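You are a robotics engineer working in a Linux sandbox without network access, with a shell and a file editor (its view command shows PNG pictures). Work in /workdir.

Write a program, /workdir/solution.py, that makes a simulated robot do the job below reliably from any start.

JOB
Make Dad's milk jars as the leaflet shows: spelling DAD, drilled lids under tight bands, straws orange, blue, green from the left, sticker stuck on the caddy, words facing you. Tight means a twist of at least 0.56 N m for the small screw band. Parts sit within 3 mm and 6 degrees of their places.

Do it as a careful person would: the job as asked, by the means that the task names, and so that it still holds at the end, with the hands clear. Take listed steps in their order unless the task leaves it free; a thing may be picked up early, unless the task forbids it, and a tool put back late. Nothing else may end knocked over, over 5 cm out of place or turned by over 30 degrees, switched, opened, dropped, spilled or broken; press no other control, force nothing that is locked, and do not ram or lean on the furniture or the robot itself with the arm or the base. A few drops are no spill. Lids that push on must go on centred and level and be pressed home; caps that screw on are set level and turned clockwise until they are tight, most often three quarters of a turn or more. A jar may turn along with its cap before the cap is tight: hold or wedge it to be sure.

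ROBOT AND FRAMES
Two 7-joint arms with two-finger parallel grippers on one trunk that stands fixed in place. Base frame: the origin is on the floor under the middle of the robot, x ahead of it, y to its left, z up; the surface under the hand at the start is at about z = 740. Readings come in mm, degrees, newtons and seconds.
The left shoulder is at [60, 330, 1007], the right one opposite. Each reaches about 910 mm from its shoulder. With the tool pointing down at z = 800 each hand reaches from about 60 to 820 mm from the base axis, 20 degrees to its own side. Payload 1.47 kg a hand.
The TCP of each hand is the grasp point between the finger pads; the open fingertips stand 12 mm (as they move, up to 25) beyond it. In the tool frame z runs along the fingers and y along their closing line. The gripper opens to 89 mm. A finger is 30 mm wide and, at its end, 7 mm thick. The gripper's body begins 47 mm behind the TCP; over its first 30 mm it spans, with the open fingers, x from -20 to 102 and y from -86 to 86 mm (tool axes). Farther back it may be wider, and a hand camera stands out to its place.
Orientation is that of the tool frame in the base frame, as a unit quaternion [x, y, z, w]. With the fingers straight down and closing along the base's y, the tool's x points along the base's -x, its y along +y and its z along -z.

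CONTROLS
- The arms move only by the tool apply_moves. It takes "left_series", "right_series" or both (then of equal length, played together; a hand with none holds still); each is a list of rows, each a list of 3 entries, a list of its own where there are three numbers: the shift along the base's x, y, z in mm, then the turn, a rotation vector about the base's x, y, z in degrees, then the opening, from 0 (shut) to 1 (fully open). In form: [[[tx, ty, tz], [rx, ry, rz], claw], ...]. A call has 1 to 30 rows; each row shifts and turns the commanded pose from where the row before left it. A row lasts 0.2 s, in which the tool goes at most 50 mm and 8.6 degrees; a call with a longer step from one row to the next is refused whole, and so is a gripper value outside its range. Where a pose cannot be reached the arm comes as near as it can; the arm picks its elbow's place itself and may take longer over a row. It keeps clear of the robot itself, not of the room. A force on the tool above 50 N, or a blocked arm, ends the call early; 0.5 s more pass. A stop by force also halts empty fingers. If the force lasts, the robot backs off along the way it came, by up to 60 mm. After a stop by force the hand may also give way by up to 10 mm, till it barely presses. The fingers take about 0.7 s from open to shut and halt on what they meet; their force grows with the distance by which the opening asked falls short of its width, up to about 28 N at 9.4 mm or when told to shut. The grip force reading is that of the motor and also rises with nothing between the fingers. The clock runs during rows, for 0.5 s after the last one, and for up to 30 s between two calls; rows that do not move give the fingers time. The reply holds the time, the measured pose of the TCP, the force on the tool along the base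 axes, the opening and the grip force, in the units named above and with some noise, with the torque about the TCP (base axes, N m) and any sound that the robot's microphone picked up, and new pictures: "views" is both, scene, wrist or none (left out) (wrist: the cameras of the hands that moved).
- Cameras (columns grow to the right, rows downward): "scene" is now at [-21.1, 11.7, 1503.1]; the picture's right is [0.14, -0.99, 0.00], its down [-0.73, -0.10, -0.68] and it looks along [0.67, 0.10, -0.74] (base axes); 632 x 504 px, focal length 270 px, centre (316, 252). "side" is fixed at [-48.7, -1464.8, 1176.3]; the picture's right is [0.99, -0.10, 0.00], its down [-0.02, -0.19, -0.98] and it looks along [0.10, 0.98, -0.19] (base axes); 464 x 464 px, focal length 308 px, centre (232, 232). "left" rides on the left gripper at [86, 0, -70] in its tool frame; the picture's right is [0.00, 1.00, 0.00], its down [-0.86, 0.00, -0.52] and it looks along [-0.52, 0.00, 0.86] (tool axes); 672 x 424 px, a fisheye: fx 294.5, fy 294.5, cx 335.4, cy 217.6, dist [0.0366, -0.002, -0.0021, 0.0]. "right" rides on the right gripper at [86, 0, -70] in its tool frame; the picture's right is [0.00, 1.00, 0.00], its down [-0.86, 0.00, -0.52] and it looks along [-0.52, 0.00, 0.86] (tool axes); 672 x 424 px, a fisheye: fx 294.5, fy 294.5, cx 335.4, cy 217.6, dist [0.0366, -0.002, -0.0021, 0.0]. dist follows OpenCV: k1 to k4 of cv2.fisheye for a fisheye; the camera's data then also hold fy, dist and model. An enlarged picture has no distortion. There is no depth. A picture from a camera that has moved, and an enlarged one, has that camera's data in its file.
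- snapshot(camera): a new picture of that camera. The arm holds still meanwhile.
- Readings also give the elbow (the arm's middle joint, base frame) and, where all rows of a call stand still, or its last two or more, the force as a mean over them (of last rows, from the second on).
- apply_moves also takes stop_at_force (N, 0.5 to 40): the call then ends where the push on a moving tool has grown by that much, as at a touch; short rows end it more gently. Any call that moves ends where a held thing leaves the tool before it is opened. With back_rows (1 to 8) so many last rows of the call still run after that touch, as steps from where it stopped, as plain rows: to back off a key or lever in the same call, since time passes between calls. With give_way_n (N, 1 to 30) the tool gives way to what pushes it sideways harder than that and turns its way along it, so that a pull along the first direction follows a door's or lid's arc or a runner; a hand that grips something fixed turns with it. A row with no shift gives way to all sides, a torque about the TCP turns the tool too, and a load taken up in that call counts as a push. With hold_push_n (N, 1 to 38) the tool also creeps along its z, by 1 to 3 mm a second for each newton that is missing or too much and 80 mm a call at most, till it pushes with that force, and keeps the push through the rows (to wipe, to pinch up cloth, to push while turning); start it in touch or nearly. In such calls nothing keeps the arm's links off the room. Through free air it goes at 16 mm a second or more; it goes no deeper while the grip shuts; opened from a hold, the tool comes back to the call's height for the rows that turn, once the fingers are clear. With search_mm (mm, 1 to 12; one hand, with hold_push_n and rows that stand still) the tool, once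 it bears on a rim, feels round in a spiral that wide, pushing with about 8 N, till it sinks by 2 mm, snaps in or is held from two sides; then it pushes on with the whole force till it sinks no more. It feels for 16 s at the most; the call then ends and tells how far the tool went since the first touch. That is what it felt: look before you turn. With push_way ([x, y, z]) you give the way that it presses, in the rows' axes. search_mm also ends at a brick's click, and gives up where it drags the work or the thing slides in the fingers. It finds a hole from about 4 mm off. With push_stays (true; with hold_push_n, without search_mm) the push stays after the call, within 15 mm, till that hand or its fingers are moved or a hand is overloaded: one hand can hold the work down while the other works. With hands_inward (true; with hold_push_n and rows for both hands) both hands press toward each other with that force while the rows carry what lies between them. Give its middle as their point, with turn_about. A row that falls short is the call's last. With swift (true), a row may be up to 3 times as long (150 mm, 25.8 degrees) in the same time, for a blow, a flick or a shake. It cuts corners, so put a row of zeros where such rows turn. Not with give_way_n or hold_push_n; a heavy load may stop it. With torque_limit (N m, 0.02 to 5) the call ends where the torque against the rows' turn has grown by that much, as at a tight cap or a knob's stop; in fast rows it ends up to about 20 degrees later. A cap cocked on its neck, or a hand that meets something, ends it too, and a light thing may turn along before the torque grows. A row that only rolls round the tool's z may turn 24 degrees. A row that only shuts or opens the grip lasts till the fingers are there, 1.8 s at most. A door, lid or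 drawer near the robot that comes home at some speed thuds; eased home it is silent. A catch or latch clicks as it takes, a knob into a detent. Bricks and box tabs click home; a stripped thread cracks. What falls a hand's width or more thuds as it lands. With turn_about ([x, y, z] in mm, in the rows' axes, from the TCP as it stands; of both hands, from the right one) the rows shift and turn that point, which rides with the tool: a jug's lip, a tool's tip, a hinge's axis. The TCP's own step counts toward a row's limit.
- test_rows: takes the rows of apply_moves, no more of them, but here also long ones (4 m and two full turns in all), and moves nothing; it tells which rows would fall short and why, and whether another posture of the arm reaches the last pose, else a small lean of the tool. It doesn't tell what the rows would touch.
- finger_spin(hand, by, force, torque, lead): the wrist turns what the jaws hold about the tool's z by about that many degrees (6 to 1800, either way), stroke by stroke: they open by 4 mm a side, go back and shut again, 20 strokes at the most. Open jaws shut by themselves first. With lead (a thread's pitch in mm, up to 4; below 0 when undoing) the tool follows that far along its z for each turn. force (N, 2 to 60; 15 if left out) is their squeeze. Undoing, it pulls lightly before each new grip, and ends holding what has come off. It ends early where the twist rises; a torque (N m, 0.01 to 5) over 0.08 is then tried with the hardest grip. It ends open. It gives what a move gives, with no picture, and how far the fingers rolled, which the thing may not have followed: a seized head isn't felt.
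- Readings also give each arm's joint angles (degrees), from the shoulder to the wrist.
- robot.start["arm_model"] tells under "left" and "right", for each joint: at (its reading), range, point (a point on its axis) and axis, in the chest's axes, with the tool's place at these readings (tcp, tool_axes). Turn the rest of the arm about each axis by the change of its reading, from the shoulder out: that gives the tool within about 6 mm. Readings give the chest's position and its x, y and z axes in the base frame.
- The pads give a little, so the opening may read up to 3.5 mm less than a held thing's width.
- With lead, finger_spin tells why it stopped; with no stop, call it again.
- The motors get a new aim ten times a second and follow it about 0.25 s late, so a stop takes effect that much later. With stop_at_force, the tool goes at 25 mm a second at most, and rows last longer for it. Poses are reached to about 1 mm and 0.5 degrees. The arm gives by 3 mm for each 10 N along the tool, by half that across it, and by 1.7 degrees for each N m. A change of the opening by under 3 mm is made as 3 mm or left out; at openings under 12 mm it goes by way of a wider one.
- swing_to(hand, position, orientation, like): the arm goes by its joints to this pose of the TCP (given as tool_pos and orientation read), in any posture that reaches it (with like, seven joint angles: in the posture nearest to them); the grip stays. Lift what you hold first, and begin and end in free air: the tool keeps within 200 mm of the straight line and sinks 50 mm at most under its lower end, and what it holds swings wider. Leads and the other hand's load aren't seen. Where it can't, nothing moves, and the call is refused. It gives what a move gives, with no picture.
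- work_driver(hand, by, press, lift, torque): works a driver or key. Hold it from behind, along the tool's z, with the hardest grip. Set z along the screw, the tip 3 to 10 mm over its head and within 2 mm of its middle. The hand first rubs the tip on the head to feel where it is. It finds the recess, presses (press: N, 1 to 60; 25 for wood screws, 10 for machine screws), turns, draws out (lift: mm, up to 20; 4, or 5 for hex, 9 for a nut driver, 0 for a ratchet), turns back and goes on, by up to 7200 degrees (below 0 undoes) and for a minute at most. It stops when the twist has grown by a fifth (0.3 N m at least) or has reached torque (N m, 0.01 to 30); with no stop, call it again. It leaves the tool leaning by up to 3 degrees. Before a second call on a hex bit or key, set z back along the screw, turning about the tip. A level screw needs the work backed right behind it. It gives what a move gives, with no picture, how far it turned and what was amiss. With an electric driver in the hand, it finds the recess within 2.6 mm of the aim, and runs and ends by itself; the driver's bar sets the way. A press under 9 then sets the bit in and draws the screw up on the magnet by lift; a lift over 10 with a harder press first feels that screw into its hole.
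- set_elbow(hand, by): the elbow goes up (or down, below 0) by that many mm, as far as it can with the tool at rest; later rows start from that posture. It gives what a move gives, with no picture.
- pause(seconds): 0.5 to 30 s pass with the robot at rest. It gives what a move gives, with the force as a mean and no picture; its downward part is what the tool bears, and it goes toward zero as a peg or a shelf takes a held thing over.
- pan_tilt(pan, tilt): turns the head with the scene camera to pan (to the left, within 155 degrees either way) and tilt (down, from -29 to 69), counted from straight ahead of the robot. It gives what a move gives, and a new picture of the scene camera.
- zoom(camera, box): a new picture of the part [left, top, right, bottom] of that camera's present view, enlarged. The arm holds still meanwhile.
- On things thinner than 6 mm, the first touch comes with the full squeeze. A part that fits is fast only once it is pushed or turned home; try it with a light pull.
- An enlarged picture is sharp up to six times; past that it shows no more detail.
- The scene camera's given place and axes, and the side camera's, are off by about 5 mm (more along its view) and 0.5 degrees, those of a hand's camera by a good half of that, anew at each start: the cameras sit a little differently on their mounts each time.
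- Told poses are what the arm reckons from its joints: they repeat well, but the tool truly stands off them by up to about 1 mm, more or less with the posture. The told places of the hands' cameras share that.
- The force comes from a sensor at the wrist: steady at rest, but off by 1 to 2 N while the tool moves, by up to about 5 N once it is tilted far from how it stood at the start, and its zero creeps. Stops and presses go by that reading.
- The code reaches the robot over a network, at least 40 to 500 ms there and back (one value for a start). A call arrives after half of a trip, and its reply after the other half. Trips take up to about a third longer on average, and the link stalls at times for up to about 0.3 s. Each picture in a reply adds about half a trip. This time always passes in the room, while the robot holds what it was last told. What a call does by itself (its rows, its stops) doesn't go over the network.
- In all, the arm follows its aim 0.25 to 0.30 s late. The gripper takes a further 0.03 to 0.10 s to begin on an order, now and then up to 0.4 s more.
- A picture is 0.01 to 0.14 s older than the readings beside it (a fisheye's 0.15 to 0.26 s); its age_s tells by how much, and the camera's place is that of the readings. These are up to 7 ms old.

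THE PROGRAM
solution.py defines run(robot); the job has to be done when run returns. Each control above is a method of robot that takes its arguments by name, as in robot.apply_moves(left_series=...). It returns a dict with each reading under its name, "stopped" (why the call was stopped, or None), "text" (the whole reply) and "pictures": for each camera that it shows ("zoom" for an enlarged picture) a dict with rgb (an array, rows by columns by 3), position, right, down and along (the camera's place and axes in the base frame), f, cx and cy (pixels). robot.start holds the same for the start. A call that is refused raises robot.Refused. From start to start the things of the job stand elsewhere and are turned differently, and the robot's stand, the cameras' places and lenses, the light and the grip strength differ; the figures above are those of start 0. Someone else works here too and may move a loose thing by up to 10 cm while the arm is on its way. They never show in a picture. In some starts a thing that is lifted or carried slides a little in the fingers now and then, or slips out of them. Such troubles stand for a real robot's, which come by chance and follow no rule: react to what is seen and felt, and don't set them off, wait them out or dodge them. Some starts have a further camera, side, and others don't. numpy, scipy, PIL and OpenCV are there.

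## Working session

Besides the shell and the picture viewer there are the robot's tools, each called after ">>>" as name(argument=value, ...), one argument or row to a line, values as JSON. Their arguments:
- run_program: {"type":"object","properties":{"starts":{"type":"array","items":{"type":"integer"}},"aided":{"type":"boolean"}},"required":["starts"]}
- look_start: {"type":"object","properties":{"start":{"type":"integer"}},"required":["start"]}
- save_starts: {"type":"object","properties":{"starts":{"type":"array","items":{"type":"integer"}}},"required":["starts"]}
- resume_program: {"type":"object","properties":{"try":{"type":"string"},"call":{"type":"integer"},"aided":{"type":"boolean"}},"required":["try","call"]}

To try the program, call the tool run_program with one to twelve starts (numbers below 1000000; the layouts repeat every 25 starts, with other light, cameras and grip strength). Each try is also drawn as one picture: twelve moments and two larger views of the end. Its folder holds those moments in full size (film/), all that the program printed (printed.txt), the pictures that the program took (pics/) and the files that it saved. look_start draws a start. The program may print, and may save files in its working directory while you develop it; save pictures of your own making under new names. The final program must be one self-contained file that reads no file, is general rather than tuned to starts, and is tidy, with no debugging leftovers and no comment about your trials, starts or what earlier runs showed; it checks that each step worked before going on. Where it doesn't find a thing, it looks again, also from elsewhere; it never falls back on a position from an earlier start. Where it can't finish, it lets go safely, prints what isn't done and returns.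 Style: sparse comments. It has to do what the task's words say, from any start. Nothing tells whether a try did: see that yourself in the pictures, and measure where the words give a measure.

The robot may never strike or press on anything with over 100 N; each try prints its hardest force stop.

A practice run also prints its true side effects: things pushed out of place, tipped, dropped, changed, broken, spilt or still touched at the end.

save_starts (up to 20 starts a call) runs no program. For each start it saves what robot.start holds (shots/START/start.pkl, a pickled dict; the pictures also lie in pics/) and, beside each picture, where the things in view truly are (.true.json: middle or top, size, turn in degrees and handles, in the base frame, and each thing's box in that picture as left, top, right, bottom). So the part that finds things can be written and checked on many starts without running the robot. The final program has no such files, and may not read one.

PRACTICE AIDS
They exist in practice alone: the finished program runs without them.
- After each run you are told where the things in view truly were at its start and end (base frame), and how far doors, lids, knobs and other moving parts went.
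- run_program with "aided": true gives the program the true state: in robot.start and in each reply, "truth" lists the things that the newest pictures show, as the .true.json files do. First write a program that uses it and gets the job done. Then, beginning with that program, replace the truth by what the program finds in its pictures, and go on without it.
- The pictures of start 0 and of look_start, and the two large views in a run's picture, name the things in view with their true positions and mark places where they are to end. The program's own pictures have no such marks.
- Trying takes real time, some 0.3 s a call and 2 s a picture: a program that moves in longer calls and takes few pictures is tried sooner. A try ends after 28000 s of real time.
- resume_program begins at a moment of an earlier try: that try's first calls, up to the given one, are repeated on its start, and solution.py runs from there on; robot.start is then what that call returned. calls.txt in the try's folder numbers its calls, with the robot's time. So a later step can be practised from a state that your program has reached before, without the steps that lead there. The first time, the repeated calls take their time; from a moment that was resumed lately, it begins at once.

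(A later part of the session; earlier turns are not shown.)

```bash
cd /workdir && cat src/20_see.py src/25_things.py
```

```text
# ---------------------------------------------------------------- matching outlines

# What an edge looks like: any step, darker inside, brighter inside, less yellow inside, or a bright line.
STEP, DARK, BRIGHT, PALE, LINE = range(5)


class Outline:
    """Edge points with their outward ways, the side from which each shows, and their look."""

    def __init__(self, points, along, out, side, look):
        self.points = np.array(points, float)
        self.along, self.out, self.side = (np.broadcast_to(v, self.points.shape) for v in (along, out, side))
        self.look = np.broadcast_to(look, len(self.points))

    def parts(self):
        return self.points, self.along, self.out, self.side, self.look

    def __add__(self, other):
        return Outline(*map(np.concatenate, zip(self.parts(), other.parts())))

    def placed(self, pos, rot=np.eye(3)):
        return Outline(self.points @ rot.T + pos, self.along @ rot.T, self.out @ rot.T, self.side @ rot.T, self.look)

    def seen_from(self, origin):
        shows = np.sum(self.side * (origin - self.points), axis=1) > 0
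        return Outline(*(part[shows] for part in self.parts()))


def path(corners, spacing, look, side=UP):
    """An outline along corners that run anticlockwise as seen from its side."""
    corners = np.array(corners, float)
    corners = np.pad(corners, ((0, 0), (0, 3 - corners.shape[1])))
    legs = np.diff(corners, axis=0)
    length = np.r_[0, np.cumsum(np.linalg.norm(legs, axis=1))]
    count = max(1, round(length[-1] / spacing))
    marks = (np.arange(count) + 0.5) * length[-1] / count
    leg = np.searchsorted(length, marks) - 1
    along = legs[leg] / np.diff(length)[leg, None]
    return Outline(corners[leg] + along * (marks - length[leg])[:, None], along, np.cross(along, side), side, look)


def circle(radius, z, look, half=None):
    """A level circle; of a silhouette only the "near" or the "far" half shows."""
    angle = np.linspace(0, 2 * np.pi, int(12 + 2.5 * radius), endpoint=False)
    out = np.c_[np.cos(angle), np.sin(angle), 0 * angle]
    return Outline(radius * out + z * UP, np.cross(UP, out), out, {None: UP, "near": out, "far": -out}[half], look)


def flanks(radius, low, high, toward, look):
    """The two sides of an upright cylinder, seen from a level offset."""
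    bearing = azimuth(toward)
    spread = np.degrees(np.arccos(min(1.0, radius / np.hypot(*toward[:2]))))
    heights = np.outer(np.linspace(low, high, 20), UP)
    left, right = (Outline(radius * way(a) + heights, UP, way(a), way(bearing), look)
                   for a in (bearing - spread, bearing + spread))
    return left + right


def ranked(hits):
    return sorted(hits, key=lambda hit: -hit[0])


def best(hits):
    return ranked(hits)[0]


def contrast(inside, on, outside, look):
    step = outside - inside
    if look == STEP:
        return np.sqrt(np.mean(step ** 2, axis=-1)) + np.abs(step[..., 0] - step[..., 2])
    if look in (DARK, BRIGHT):
        return step.mean(axis=-1) * (0.5 if look == DARK else -0.5)
    if look == PALE:
        return 2 * (step[..., 0] - step[..., 2])
    return 0.5 * (on - np.maximum(inside, outside)).mean(axis=-1)


def saturated(strength):
    strength = np.maximum(np.nan_to_num(strength), 0)
    return strength / (strength + 0.06)


def across(outline, spot):
    """Where the outline's points lie under a projection, and the outward ways there."""
    points = spot(outline.points)
    normal = (spot(outline.points + 0.1 * outline.along) - points) @ [[0, 1], [-1, 0]]
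    normal *= np.sign(np.sum(normal * (spot(outline.points + 0.1 * outline.out) - points), axis=1))[:, None]
    return points, normal / (np.linalg.norm(normal, axis=1, keepdims=True) + 1e-12)


def search(outline, view, pos, rot, reach, cell, turns=(0,), count=1, spacing=0):
    """Slides and turns an outline in its own plane; gives the best (score, pos, rot)."""
    cell = max(cell, view.pixel_size(pos))
    eye = rot.T @ (view.origin - pos)

    def spot(points):
        return (eye + (points - eye) * eye[2] / (eye[2] - points[:, 2:]))[:, :2] / cell

    shapes = [outline.placed(0, rz(turn)).seen_from(eye) for turn in turns]
    spots = [across(shape, spot) for shape in shapes]
    steps = int(np.ceil(np.asarray(reach) / cell))
    half = steps + int(max(np.abs(points).max() for points, _ in spots)) + 3
    grid = np.arange(-half, half + 0.6, 0.5) * cell - cell / 4
    plane = pos + grid[None, :, None] * rot[:, 0] + grid[:, None, None] * rot[:, 1]
    flat = cv2.resize(view.sample(view.project(plane)), None, fx=0.5, fy=0.5, interpolation=cv2.INTER_AREA)

    def moved(by):
        return cv2.warpAffine(flat, np.c_[np.eye(2), -by], flat.shape[1::-1], borderValue=(np.nan,) * 3)

    @functools.lru_cache(None)
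    def evidence(look, sector):
        normal, tangent = 1.5 * way(22.5 * sector)[:2], 1.5 * way(22.5 * sector + 90)[:2]
        strength = contrast(moved(-normal), flat, moved(normal), look)
        clutter = contrast(moved(-tangent), flat, moved(tangent), look)
        return saturated(strength - np.abs(clutter))

    scores = np.zeros((len(turns), 2 * steps + 1, 2 * steps + 1), np.float32)
    for score, shape, (points, normal) in zip(scores, shapes, spots):
        sectors = np.round(np.degrees(np.arctan2(normal[:, 1], normal[:, 0])) / 22.5).astype(int) % 16
        for (x, y), look, sector in zip(np.round(points).astype(int) + half, shape.look, sectors):
            score += evidence(look, sector)[y - steps:y + steps + 1, x - steps:x + steps + 1] / len(points)
    found = []
    for _ in range(count):
        turn, y, x = np.unravel_index(scores.argmax(), scores.shape)
        found.append((float(scores.max()), pos + rot[:, :2] @ [x - steps, y - steps] * cell, rot @ rz(turns[turn])))
        near = int(spacing / cell)
        scores[:, max(0, y - near):y + near, max(0, x - near):x + near] = 0
    return found


def edges(outline, view, width):
    """For each point, how many pixels outward its edge lies, and how clear it is."""
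    points, normal = across(outline, view.project)
    offsets = np.linspace(-2.5 * width, 2.5 * width, 31)
    pixels = points[:, None] + offsets[:, None] * normal[:, None]
    strength = np.zeros(pixels.shape[:2])
    for look in set(outline.look):
        these = outline.look == look
        span = max(1.5, width / 2, 0.8 / view.pixel_size(outline.points[0]) if look == LINE else 0)
        step = span * normal[these, None]
        strength[these] = contrast(*(view.sample(pixels[these] + k * step) for k in (-1, 0, 1)), look)
    shown = np.isfinite(strength).all(axis=1)
    strength = np.maximum(np.nan_to_num(strength), 0)
    weight = strength ** 3 * np.exp(-0.5 * (offsets / width) ** 2) + 1e-12
    offset = weight @ offsets / weight.sum(axis=1)
    peak = saturated(strength[:, 11:20].max(axis=1) - 0.5 * np.median(strength, axis=1))
    return points, normal, offset, shown * peak * np.exp(-0.5 * (offset / width) ** 2)


def fit(outline, views, pos, rot, slack, blur=1.0):
    """Draws an outline onto the edges in the views; slack is its freedom in its own axes (mm, degrees)."""
    def posed(change):
        change = change * slack
        return pos + rot @ change[:3], rot @ Rotation.from_rotvec(change[3:], degrees=True).as_matrix()

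    change, clear = np.zeros(6), []
    for share in np.repeat([1.0, 0.6, 0.35, 0.2], 4) if blur else [0.0]:
        normal_matrix, pull, clear = np.eye(6), -change, []
        for view in views:
            now, now_rot = posed(change)
            shape = outline.seen_from(now_rot.T @ (view.origin - now))
            width = max(1.6, share * blur / view.pixel_size(now))
            points, normal, offset, weight = edges(shape.placed(now, now_rot), view, width)
            nudged = [shape.placed(*posed(change + 1e-3 * axis)).points for axis in np.eye(6)]
            slope = np.sum((view.project(nudged) - points) * normal, axis=2) / 1e-3
            normal_matrix += (slope * weight ** 2) @ slope.T / 4
            pull += (slope * weight ** 2) @ offset / 4
            clear.append(weight.mean())
        change += np.linalg.solve(normal_matrix, pull)
    return (float(np.mean(clear)), *posed(change))


# ---------------------------------------------------------------- the things

class Kind:
    """A sort of thing: its outline from afar, its outline for a first close search, and its parts for the fit."""

    def __init__(self, name, radius, heights, rough, flat, parts, turns=(0,), tile=480):
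        self.name, self.radius, self.heights, self.turns, self.tile = name, radius, heights, turns, tile
        self.rough, self.flat, self.parts = rough, flat, parts
        self.outline = functools.reduce(Outline.__add__, parts)
        self.cell = max(0.6, radius / 45)

    def fit(self, view, pos, rot, slack, blur=1.0):
        """Like fit; the score is that of the part that shows worst."""
        _, pos, rot = fit(self.outline, [view], pos, rot, slack, blur)
        return min(fit(part, [view], pos, rot, 0, 0)[0] for part in self.parts), pos, rot

    def spot(self, view, guesses, rot, reach, tilt=0, depth=2):
        """The best (score, pos, rot) within reach of the guesses."""
        turns = (0,) if len(self.turns) == 1 else np.arange(-8, 9, 2)
        hits = [hit for guess in guesses for hit in search(self.flat, view, guess, rot, reach, self.cell, turns, 3, 8)]
        slack = (3, 3, depth, tilt, tilt, 3 * (len(turns) > 1))
        return best(self.fit(view, pos, rot, slack, 2 * self.cell) for _, pos, rot in ranked(hits)[:4])

    def scan(self, view, middle):
        """Likely places within 240 mm of a point, seen from afar."""
        def around(centre, reach, count):
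            return search(self.rough, view, centre, rz(azimuth(centre - view.origin)), reach,
                          max(1.5, self.cell), self.turns, count, 45)

        offsets = np.arange(-240, 240, self.tile) + self.tile / 2
        hits = [hit for x in offsets for y in offsets
                for hit in around(at(middle, self.heights[0]) + (x, y, 0), self.tile / 2, 5)]
        return hits if len(offsets) == 1 else [around(pos, 35, 1)[0] for _, pos, _ in ranked(hits)[:14]]


def box(x0, y0, x1, y1, spacing):
    return path([(x0, y0), (x1, y0), (x1, y1), (x0, y1), (x0, y0)], spacing, STEP)


def bubble(half_width, half_height, look):
    angle = np.linspace(0, 2 * np.pi, 121)
    ring = np.c_[np.cos(angle), np.sin(angle)]
    return path(np.sign(ring) * np.abs(ring) ** 0.4 * (half_width, half_height), 2.5, look)


def strokes(width, *lines):
    """Both edges of white strokes on black."""
    line = functools.reduce(Outline.__add__, (path(corners, 2, DARK) for corners in lines))
    left, right = (Outline(line.points - inward * width / 2, line.along, inward, UP, DARK)
                   for inward in (line.out, -line.out))
    return left + right


def facing(angle):
    """The frame of an upright sheet whose face looks toward a heading."""
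    return np.c_[way(angle + 90), UP, way(angle)]


# The caddy's origin is on its top; its x points from the deck to the pockets.
CADDY_TOP, POCKET_FLOOR, DECK, POCKET_ROW, POCKETS = 774.0, 752.0, -34.0, 26.0, (74.0, 0.0, -74.0)
CADDY_EDGES = functools.reduce(Outline.__add__, [box(-2.25, y - 28.25, 54.25, y + 28.25, 4) for y in POCKETS],
                               box(-66, -115, 66, 115, 6))
CADDY = Kind("caddy", 133, [CADDY_TOP], CADDY_EDGES, CADDY_EDGES, [CADDY_EDGES], range(0, 360, 3))

# The sticker's x runs along its words.
STICKER_EDGE = bubble(42.3, 18, DARK)
WORDS = strokes(1.6, [(-4.2, -2), (-4.2, 9)], [(1.7, -2), (1.7, 9)], [(-12.4, 5), (-16.4, -8.5)], [(13.7, -2), (13.7, 8)],
                [(5, -2), (5, 8)], [(-31.1, -2), (-31.1, 3)], [(-26.2, -2), (-26.2, 3)], [(-20.9, -2), (-20.9, 3)])
STICKER = Kind("sticker", 46, [786.5], STICKER_EDGE, STICKER_EDGE + WORDS, [bubble(40.6, 16.75, LINE), WORDS],
               range(-132, -23, 6))

# A jar's origin is on its milk, this high over its foot; its x looks out of its label.
MILK_HEIGHT, MOUTH, LABEL_PLACE = 59.0, 36.0, np.array([26.7, 0.0, -15.0])
MILK = circle(24.4, 0, STEP) + circle(24.4, 0, PALE, "far")
GLASS = circle(22.5, MOUTH, PALE, "far")
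JAR = Kind("jar", 35, [floor + MILK_HEIGHT for floor in (TRAY, TABLE, CADDY_TOP)],
           circle(24, 0, PALE, "far") + GLASS + flanks(24.5, -47, 1, -700 * way(0), PALE) + circle(24, -52, PALE, "near"),
           MILK, [MILK + GLASS], tile=120)
BORE = circle(19.15, MOUTH, DARK) + circle(19.15, MOUTH - 9.6, BRIGHT)
JAR_FROM_ABOVE = Kind("jar", 26, JAR.heights, None, BORE, [BORE])
LABELS = {"A": bubble(18.2, 17.4, DARK) + strokes(2.7, [(-8.7, -10.5), (-1.2, 8)], [(8.7, -10.5), (1.2, 8)]),
          "D": bubble(16.3, 17.4, DARK) + strokes(2.7, [(-5.5, -9), (-5.5, 9)], [
              (-2, -10.3), (2.5, -8.2), (5.5, -4.5), (6.6, 0), (5.7, 4.7), (2.6, 8.8), (-2, 10.8)])}

# Lids and bands have their origin on their top.
LID_DEPTH, BAND_DEPTH = 3.0, 14.0
RIM = circle(22.7, 0, STEP, "far") + circle(22.7, -2.6, STEP, "near")
HOLE = circle(4.9, -1.3, STEP, "near") + circle(4.9, -2.8, STEP, "far")
LID = Kind("lid", 24, [761.0, TRAY + LID_DEPTH, TABLE + LID_DEPTH, CADDY_TOP + LID_DEPTH],
           circle(22.7, -1, PALE) + RIM + HOLE + HOLE, RIM + HOLE, [RIM, HOLE])
INNER, OUTER = circle(19.35, 0, STEP), circle(24.95, -0.9, STEP)
BAND = Kind("band", 26, [TRAY + BAND_DEPTH, TABLE + BAND_DEPTH, CADDY_TOP + BAND_DEPTH],
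            circle(24.05, 0, PALE) + INNER, INNER + OUTER, [INNER, OUTER])
SHUT_TOP = Kind("lid under its band", 26, [], None, OUTER + HOLE + HOLE, [OUTER + INNER, HOLE.placed(-UP)])

# A straw's colour is known by how red, green and blue swing along its stripes.
STRAW_LENGTH, STRIPE = 150.0, 18.75
STRAW_COLOURS = {"orange": (0.06, 0.39, 0.92), "blue": (0.84, 0.51, 0.18), "green": (0.72, 0.33, 0.61)}


def search_straw(view, top, length, colour, reach, cell):
    """The best (score, top) for an upright straw of this colour that shows over this length."""
    steps = np.arange(-reach, reach, cell)
    depths = np.arange(2, length, 2.5)
    hits = []
    for x in steps[::2]:
        tops = top + np.c_[np.full_like(steps, x), steps, 0 * steps]
        tones = view.sample(view.project(tops[:, None] - depths[:, None] * UP))
        swing = np.exp(2j * np.pi * depths / STRIPE) @ (tones - tones.mean(axis=1, keepdims=True)) / len(depths)
        matched = np.abs(swing @ STRAW_COLOURS[colour])
        scores = np.nan_to_num(matched - 3 * np.sqrt(np.abs(np.sum(np.abs(swing) ** 2, axis=1) - matched ** 2)))
        hits.append((float(scores.max()), tops[scores.argmax()]))
    return best(hits)


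def straw_axis(views, point, low, high):
    """From two views of a straw's sides between two heights over a point: a score, its place there, its direction."""
    scores, normals = [], []
    for view in views:
        frame = facing(azimuth(view.origin - point))
        middle = point + UP * (low + high) / 2
        sides = flanks(3.5, (low - high) / 2, (high - low) / 2, view.origin - point, STEP).placed(0, frame.T)
        _, pos, frame = search(sides, view, middle, frame, 12, 0.5, np.arange(-12, 12.1, 1))[0]
        score, pos, frame = fit(sides, [view], pos, frame, (2, 0, 0, 0, 0, 2))
        scores.append(score)
        normals.append(unit(np.cross(pos - view.origin, frame[:, 1])))
    axis = unit(np.cross(*normals))
    place = np.linalg.solve([*normals, UP], [*(n @ view.origin for n, view in zip(normals, views)), point[2]])
    return min(scores), place, axis * np.sign(axis[2])


def read_label(view, milk):
    """The best (score, letter, frame of the jar) for the label of the jar that stands here."""
    hits = []
    for letter, label in LABELS.items():
        tries = [search(label, view, milk + rz(angle) @ LABEL_PLACE, facing(angle), 6, 0.6)[0]
                 for angle in azimuth(view.origin - milk) + np.arange(-57, 58, 3)]
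        for _, pos, frame in ranked(tries)[:4]:
            score, _, frame = fit(label, [view], pos, frame, (2, 2, 2, 0, 3, 0))
            hits.append((score, letter, frame @ facing(0).T))
    return best(hits)


def fingers(gap):
    """The fingers' silhouette for their own camera, about the middle of the tips."""
    def edge(start, end, out):
        return Outline(np.linspace(start, end, 14), np.subtract(end, start) / 10, out, (1, 0, -1), DARK)

    halves = []
    for s in (1, -1):
        y = s * gap / 2
        halves.append(edge((14.3, y + 3 * s, -0.65), (14.3, y + 6.3 * s, -0.65), UP)
                      + edge((15, y + 7.4 * s, -3), (15, y + 7.4 * s, -12), (0, s, 0))
                      + edge((7.5, y + 14.1 * s, -19), (7.5, y + 14.1 * s, -30), (0, s, 0))
                      + edge((10, y, -1.4), (-10, y, -1.4), (0, -s, 0))
                      + edge((-14.5, y, -5), (-14.5, y, -30), (0, -s, 0)))
    return halves[0] + halves[1]


def find_fingers(view, pos, rot, gap):
    """How far from their told place the fingers seem to be, with a score."""
    tips = pos + tip_length(gap) * rot[:, 2]
    ray = unit(tips - view.origin)
    frame = np.c_[rot[:, 1], np.cross(ray, rot[:, 1]), ray]
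    shape = fingers(gap).placed(0, frame.T @ rot)
    _, found, _ = best(search(shape, view, tips + depth * ray, frame, 12, 0.4)[0] for depth in range(-9, 10, 2))
    score, found, _ = fit(shape, [view], found, frame, (5, 5, 5, 0, 0, 0))
    return score, found - tips
```

```bash
cd /workdir && sed -n 1,340p src/30_job.py
```

```text
# ---------------------------------------------------------------- the job

HOME = np.array([428.0, -5.0, CADDY_TOP])
WORD = dict(zip(POCKETS, "DAD"))
STRAWS = dict(zip(POCKETS, ("orange", "blue", "green")))
JAR_TOP = POCKET_FLOOR + MILK_HEIGHT + MOUTH
LID_TOP = JAR_TOP + 2
STRAW_TOP = POCKET_FLOOR + 5 + STRAW_LENGTH
TIGHT = 0.56
SURE = 0.42
TRIES = 5
OVERHEAD = 78.0
SIDEWAYS_POSTURE = [25.0, 47.0, -15.0, 151.0, 5.0, -82.0, 105.0]


class Held:
    """Grips a thing; keeps where it sits in the tool's frame, and where the camera sees it there."""

    def __init__(self, arm, kind, pos, width):
        self.arm, self.kind, self.width = arm, kind, width
        arm.rest()
        self.offset, self.frame = arm.rot.T @ (pos - arm.pos) * (1, 0, 1), arm.rot.T
        self.unloaded = arm.read("contact_force")[2]
        arm.grip(0)
        self.feel()
        score, seen, _ = kind.spot(arm.look(pos, kind.radius + 15), [self.pos], np.eye(3), 10, depth=0.5)
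        if score < 0.7 * SURE or apart(seen, self.pos) > 4:
            raise Trouble(f"the {kind.name} is not between the fingers")
        self.seen = arm.rot.T @ (seen - arm.pos)
        self.offset[1] = self.seen[1]

    @property
    def pos(self):
        return self.arm.pos + self.arm.rot @ self.offset

    def feel(self):
        if abs(self.arm.gap - self.width) > 3:
            raise Trouble(f"the {self.kind.name} is not in the hand")

    def look(self):
        """Follows any slide in the fingers."""
        self.feel()
        arm, kind = self.arm, self.kind
        arm.rest()
        pos, rot = arm.pos + arm.rot @ self.seen, arm.rot @ self.frame
        view = arm.look(pos, kind.radius + 15)
        score, now, now_rot = kind.fit(view, pos, rot, (2, 2, 0, 0, 0, 0), 1.5)
        if score < SURE or np.linalg.norm(now - pos) > 1.5:
            guesses = [pos + depth * arm.rot[:, 2] for depth in (-3, 0, 3, 6, 10, 14)]
            score, now, now_rot = best([(score + 0.03, now, now_rot), kind.spot(view, guesses, rot, 12, tilt=3)])
        if score < 0.7 * SURE:
            raise Trouble(f"the {kind.name} has slid in the fingers")
        slide = arm.rot.T @ (now - pos) * (1, 0, 1)
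        if np.linalg.norm(slide) > kind.radius / 25:
            self.offset, self.seen, self.frame = self.offset + slide, self.seen + slide, arm.rot.T @ now_rot

    def level(self, heading):
        return turning(down(heading) @ self.frame[:, 2], UP) @ down(heading)

    def carry(self, pos, heading):
        """Carries a heavy thing, level, and stops if it bumps or slips onto something."""
        for _ in range(4):
            rot = self.level(heading)
            stopped = self.arm.move(pos - rot @ self.offset, rot, step=20, stop_at_force=2)
            self.arm.rest()
            if self.arm.read("contact_force")[2] > self.unloaded - 0.6:
                raise Trouble(f"the {self.kind.name} has slipped")
            self.look()
            if not stopped:
                return
        raise Trouble(f"the {self.kind.name} catches on something")

    def bring(self, pos, heading, within=0.4):
        """Brings the thing, level, exactly to a place."""
        rot = self.level(heading)
        self.arm.settle(pos - rot @ self.offset, rot, within, step=20)

    def lower(self, z, force, step=5.0):
        """Lowers the thing toward a height till it bears; gives the height that it came to."""
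        self.arm.touch(self.arm.pos[2] + z - self.pos[2], force, step)
        self.feel()
        return self.pos[2]


class Job:
    def __init__(self, robot):
        self.link = Link(robot)
        self.left, self.right = Arm(self.link, "left"), Arm(self.link, "right")
        self.head = Head(self.link)
        self.caddy_pos, self.caddy_rot = HOME, np.eye(3)
        self.leads = {}
        self.filled = []
        self.steadied = False
        self.turned = 0.0
        self.tries = 0
        self.faults = []

    def steps(self):
        yield "checking the hands' cameras", self.calibrate
        yield "turning the caddy to the front", self.place_caddy
        yield "laying the sticker", self.lay_sticker
        yield "pressing the sticker on", self.press_sticker
        for number in range(len(POCKETS)):
            yield f"jar {number + 1}", self.place_jar
        for number, y in enumerate(POCKETS):
            yield f"lid {number + 1}", functools.partial(self.place_lid, y)
        for number, y in enumerate(POCKETS):
            yield f"band {number + 1}", functools.partial(self.place_band, y)
            yield f"tightening band {number + 1}", functools.partial(self.tighten, y)
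        for y in POCKETS[::-1]:
            yield f"the {STRAWS[y]} straw", functools.partial(self.place_straw, y)
        yield "the last look", self.inspect

    def attempt(self, name, step):
        for self.tries in range(TRIES):
            try:
                step()
                return True
            except Trouble as trouble:
                print(f"{name}: {trouble}")
                self.let_go()
        return False

    def let_go(self, for_good=False):
        """Sets down what is held, but for a sticker or straw that is kept for the next try, and clears the hands."""
        self.steadied = False
        self.leads.clear()
        for arm in (self.right, self.left):
            if for_good or not arm.holding:
                arm.kept = None
            with contextlib.suppress(Trouble):
                if arm.holding and arm.kept is None:
                    self.set_down(arm)
            with contextlib.suppress(Trouble):
                arm.shift(15 * UP, rows=3)
                arm.rise(935)
            with contextlib.suppress(Trouble):
                arm.park()

    def set_down(self, arm):
        if arm is self.right and arm.gap < 58 and self.over_caddy(arm.pos, 40):
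            arm.rise(897)
            arm.move(self.on_caddy(DECK, -200, 897), step=30)
        arm.touch(TABLE + 15, 3)
        arm.grip(arm.gap + 16)

    # ------------------------------------------------------------ finding things

    def on_caddy(self, x, y, z):
        return at(self.caddy_pos + self.caddy_rot @ (x, y, 0), z)

    def over_caddy(self, pos, margin=0):
        return bool(np.all(np.abs(self.caddy_rot.T @ (pos - self.caddy_pos))[:2] < np.add((66, 115), margin)))

    def overview(self, arm=None):
        """Pictures of the whole top, by the head or else by a hand."""
        for y in (330, 0, -330):
            middle = np.array([590.0, y, 780.0])
            if arm is None:
                yield self.head.look(middle, 260), middle
            elif y * arm.sign >= 0:
                arm.swing(np.array([470.0, y, 1050.0]), down(0))
                yield arm.look(), middle

    def survey(self, kind, arm=None):
        """Likely places for things of a kind, the likeliest first."""
        hits = []
        for hit in ranked(hit for view, middle in self.overview(arm) for hit in kind.scan(view, middle)):
            if hit[0] > SURE and all(apart(hit[1], other[1]) > 50 for other in hits):
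                hits.append(hit)
        return hits

    def see(self, arm, kind, guesses, reach, rot=np.eye(3), tilt=0):
        view = arm.look(guesses[0], kind.radius + reach + 5)
        score, pos, rot = kind.spot(view, guesses, rot, reach, tilt)
        if score < SURE * (0.6 if kind is CADDY else 1):
            raise Trouble(f"the {kind.name} is not where it was")
        return pos, rot

    def look_down(self, arm, kind, guess, heading, z, reach=12):
        """Measures a thing from straight above, where its height doesn't matter."""
        for _ in range(2):
            arm.move(arm.within_reach(at(guess - OVERHEAD * way(heading), z)), down(heading))
            before, (guess, _) = guess, self.see(arm, kind, [guess], reach)
            if apart(before, guess) < 6:
                break
        return guess

    def find(self, arm, kind, examine):
        """Follows leads, the nearest first, till one bears examining; looks for new ones, at last from elsewhere."""
        for eye in ("old leads", None, None, arm):
            if eye != "old leads":
                arm.park()
                hits = [hit for hit in self.survey(kind, eye) if not self.placed(kind, hit[1])]
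                sure = [hit for hit in hits[:3] if hit[0] > 0.73 * hits[0][0]]
                self.leads[kind] = sorted(sure, key=lambda hit: hit[1][0]) + hits[len(sure):4]
            while self.leads.get(kind):
                _, pos, rot = self.leads[kind].pop(0)
                if np.linalg.norm(arm.within_reach(at(pos, 780)) - at(pos, 780)) < 40:
                    with contextlib.suppress(Trouble):
                        return examine(pos, rot)
        raise Trouble(f"no {kind.name} was found")

    def placed(self, kind, pos):
        """Whether a lead, taken from afar at the height of the trays, points at the filled caddy."""
        return kind is not CADDY and any(apart(pos, self.on_caddy(POCKET_ROW + 35, y, 0)) < 60 for y in self.filled)

    def measure_caddy(self, arm, heading, reach=10):
        arm.move(arm.within_reach(at(self.on_caddy(DECK, 0, 0) + 30 * way(heading), 928)), down(heading))
        self.caddy_pos, self.caddy_rot = self.see(arm, CADDY, [self.caddy_pos], reach, self.caddy_rot)

    def survey_caddy(self):
        """Finds the caddy anew, roughly."""
        self.left.park()
        self.right.park()
        hits = self.survey(CADDY) or self.survey(CADDY, self.left) or self.survey(CADDY, self.right)
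        if not hits:
            raise Trouble("the caddy was not found")
        _, self.caddy_pos, self.caddy_rot = hits[0]

    def visit_caddy(self, arm):
        """Brings an empty hand over the caddy and measures it, wherever it has gone."""
        if self.tries:
            self.survey_caddy()
        heading = yaw(self.caddy_rot) + 90
        arm.swing(arm.within_reach(self.on_caddy(DECK, 0, 960)), down(heading))
        arm.grip(FULL_GAP)
        self.measure_caddy(arm, heading, 30)

    # ------------------------------------------------------------ the steps

    def calibrate(self):
        """The fingertips tell how each camera sits on its hand."""
        for arm in (self.left, self.right):
            place = np.array([390.0, (400.0 + 25 * self.tries) * arm.sign, 830.0])
            arm.swing(at(place, 950), down(90 * arm.sign))
            arm.move(place, gap=60)
            arm.shift(rows=2)
            score, error = find_fingers(arm.look(arm.pos + 5 * arm.rot[:, 2], 55), arm.pos, arm.rot, arm.gap)
            if score < SURE:
                raise Trouble(f"the {arm.name} camera doesn't show the fingers")
            arm.lens_error -= arm.rot.T @ error
            arm.rise(950)

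    def place_caddy(self):
        self.survey_caddy()
        goal = HOME + DECK * way(0)
        arm = self.left if self.on_caddy(DECK, 0, 0)[1] > 0 else self.right
        side = arm.easier_side(self.caddy_pos, yaw(self.caddy_rot), goal, 0)
        arm.swing(arm.within_reach(self.on_caddy(DECK, 0, 950)), down(yaw(self.caddy_rot) + side))
        arm.grip(84)
        self.measure_caddy(arm, yaw(self.caddy_rot) + side, 35)
        arm.settle(self.on_caddy(DECK, 0, 820), down(yaw(self.caddy_rot) + side), 1.5)
        self.see(arm, CADDY, [self.caddy_pos], 3, self.caddy_rot)
        if arm.touch(CADDY_TOP + 4, 6) or abs(arm.grip(0) - 64) > 3:
            arm.grip(84)
            raise Trouble("the fingers missed the caddy's deck")
        arm.rise(CADDY_TOP + 24, step=10)
        arm.move([goal[0], arm.pos[1], arm.pos[2]], step=30)
        arm.move(at(goal, arm.pos[2]), down(side), step=30)
        arm.touch(CADDY_TOP - 4, 5)
        arm.grip(84)
        arm.rise(860)
        self.caddy_pos, self.caddy_rot = HOME, np.eye(3)
        self.measure_caddy(arm, side, 20)
        if apart(self.caddy_pos, HOME) > 12 or abs(yaw(self.caddy_rot)) > 2.5:
            raise Trouble("the caddy stands askew")
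        arm.park()

    def peel_sticker(self):
        """The right hand pinches the sticker's free edge; the left holds its tray down."""
        left, right = self.left, self.right

        def examine(pos, rot):
            right.swing(at(pos - 60 * way(0), 940), down(-90))
            right.move(at(pos, 880), gap=FULL_GAP)
            return self.see(right, STICKER, [pos], 35, rot)

        pos, rot = self.find(right, STICKER, examine)
        ahead, aside = rot[:, 1], -rot[:, 0]
        sideways = leaning(azimuth(ahead), 68, -90)
        right.move(at(pos - 70 * way(0), 990), gap=24)
        right.swing(at(pos - 90 * ahead, 925), sideways, SIDEWAYS_POSTURE)
        right.move(pos - 80 * ahead + 5 * aside + 55 * UP)
        pos, rot = self.see(right, STICKER, [pos], 8, rot)

        slanted = leaning(azimuth(ahead) - 65, 35, 0)
        on_tray = at(pos + 6 * ahead + 71 * aside, TRAY + 8.6) - tip_length(0) * slanted[:, 2]
        left.swing(np.array([450.0, pos[1] + 330, 950.0]), down(-65))
        left.move(on_tray + 80 * UP, slanted, gap=0)
        left.settle(on_tray + 10 * UP, slanted, 1.5)
        if not left.touch(on_tray[2] - 10, 4, 3) or left.pos[2] > on_tray[2] + 4:
            raise Trouble("the left hand missed the tray")
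        left.press(18, 0.35, push_stays=True)

        pos, rot = self.see(right, STICKER, [pos], 8, rot)
        ahead, aside = rot[:, 1], -rot[:, 0]
        sideways = leaning(azimuth(ahead), 68, -90)
        pinch = at(pos - 8.7 * ahead + 4.5 * aside, 787.5) - tip_length(0) * sideways[:, 2]
        right.settle(pinch - 20 * ahead, sideways)
        if right.move(pinch, step=4, stop_at_force=5) and np.linalg.norm(right.pos - pinch) > 3:
            right.move(pinch - 30 * ahead)
            raise Trouble("the fingers met the sticker's block")
        right.rest()
        right.kept = right.rot.T @ (pos - right.pos), right.rot.T @ rot
        right.grip(0)
        right.shift(14 * UP, rows=7)
        right.shift(26 * UP, rows=5)
        left.let_up()
        left.rise(860)
        left.move([450.0, max(200.0, left.pos[1]), 950.0], down(-30))

    def lay_sticker(self):
        """The far edge goes down first, a little short; the left fingers keep the sticker from following the right ones."""
        left, right = self.left, self.right
        if self.tries:
            self.visit_caddy(left)
            left.park()
        if right.kept is None:
            self.peel_sticker()
        offset, frame = right.kept
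        sideways = leaning(yaw(self.caddy_rot), 68, -90)
        right.move(self.on_caddy(DECK, 0, 830) - sideways @ offset, sideways, step=25)
        right.move(self.on_caddy(DECK, 0, 795) - sideways @ offset, step=25)
        left.move(self.on_caddy(0, 0, 900), down(yaw(self.caddy_rot)), gap=FULL_GAP)
        self.caddy_pos, self.caddy_rot = self.see(left, CADDY, [self.caddy_pos], 12, self.caddy_rot)
        for clearance in (4, 4, 1.5, 1.5, 1.5):
            right.rest()
            pos, rot = self.see(left, STICKER, [right.pos + right.rot @ offset], 10, right.rot @ frame, tilt=4)
            offset, frame = right.rot.T @ (pos - right.pos), right.rot.T @ rot
            turn = turning(rot[:, 0], -self.caddy_rot[:, 1])
            far_edge, goal = pos + 18 * rot[:, 1], self.on_caddy(DECK + 16.3, 0, CADDY_TOP + 0.5)
            if apart(far_edge, goal) < 0.6 and angle_between(rot[:, 0], -self.caddy_rot[:, 1]) < 0.7 and clearance < 2:
                break
            right.settle(goal + clearance * UP + turn @ (right.pos - far_edge), turn @ right.rot, 0.4)
        right.settle(at(right.pos, right.pos[2] + goal[2] - (right.pos + right.rot @ (offset + 18 * frame[:, 1]))[2]),
                     right.rot, 0.4)
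```

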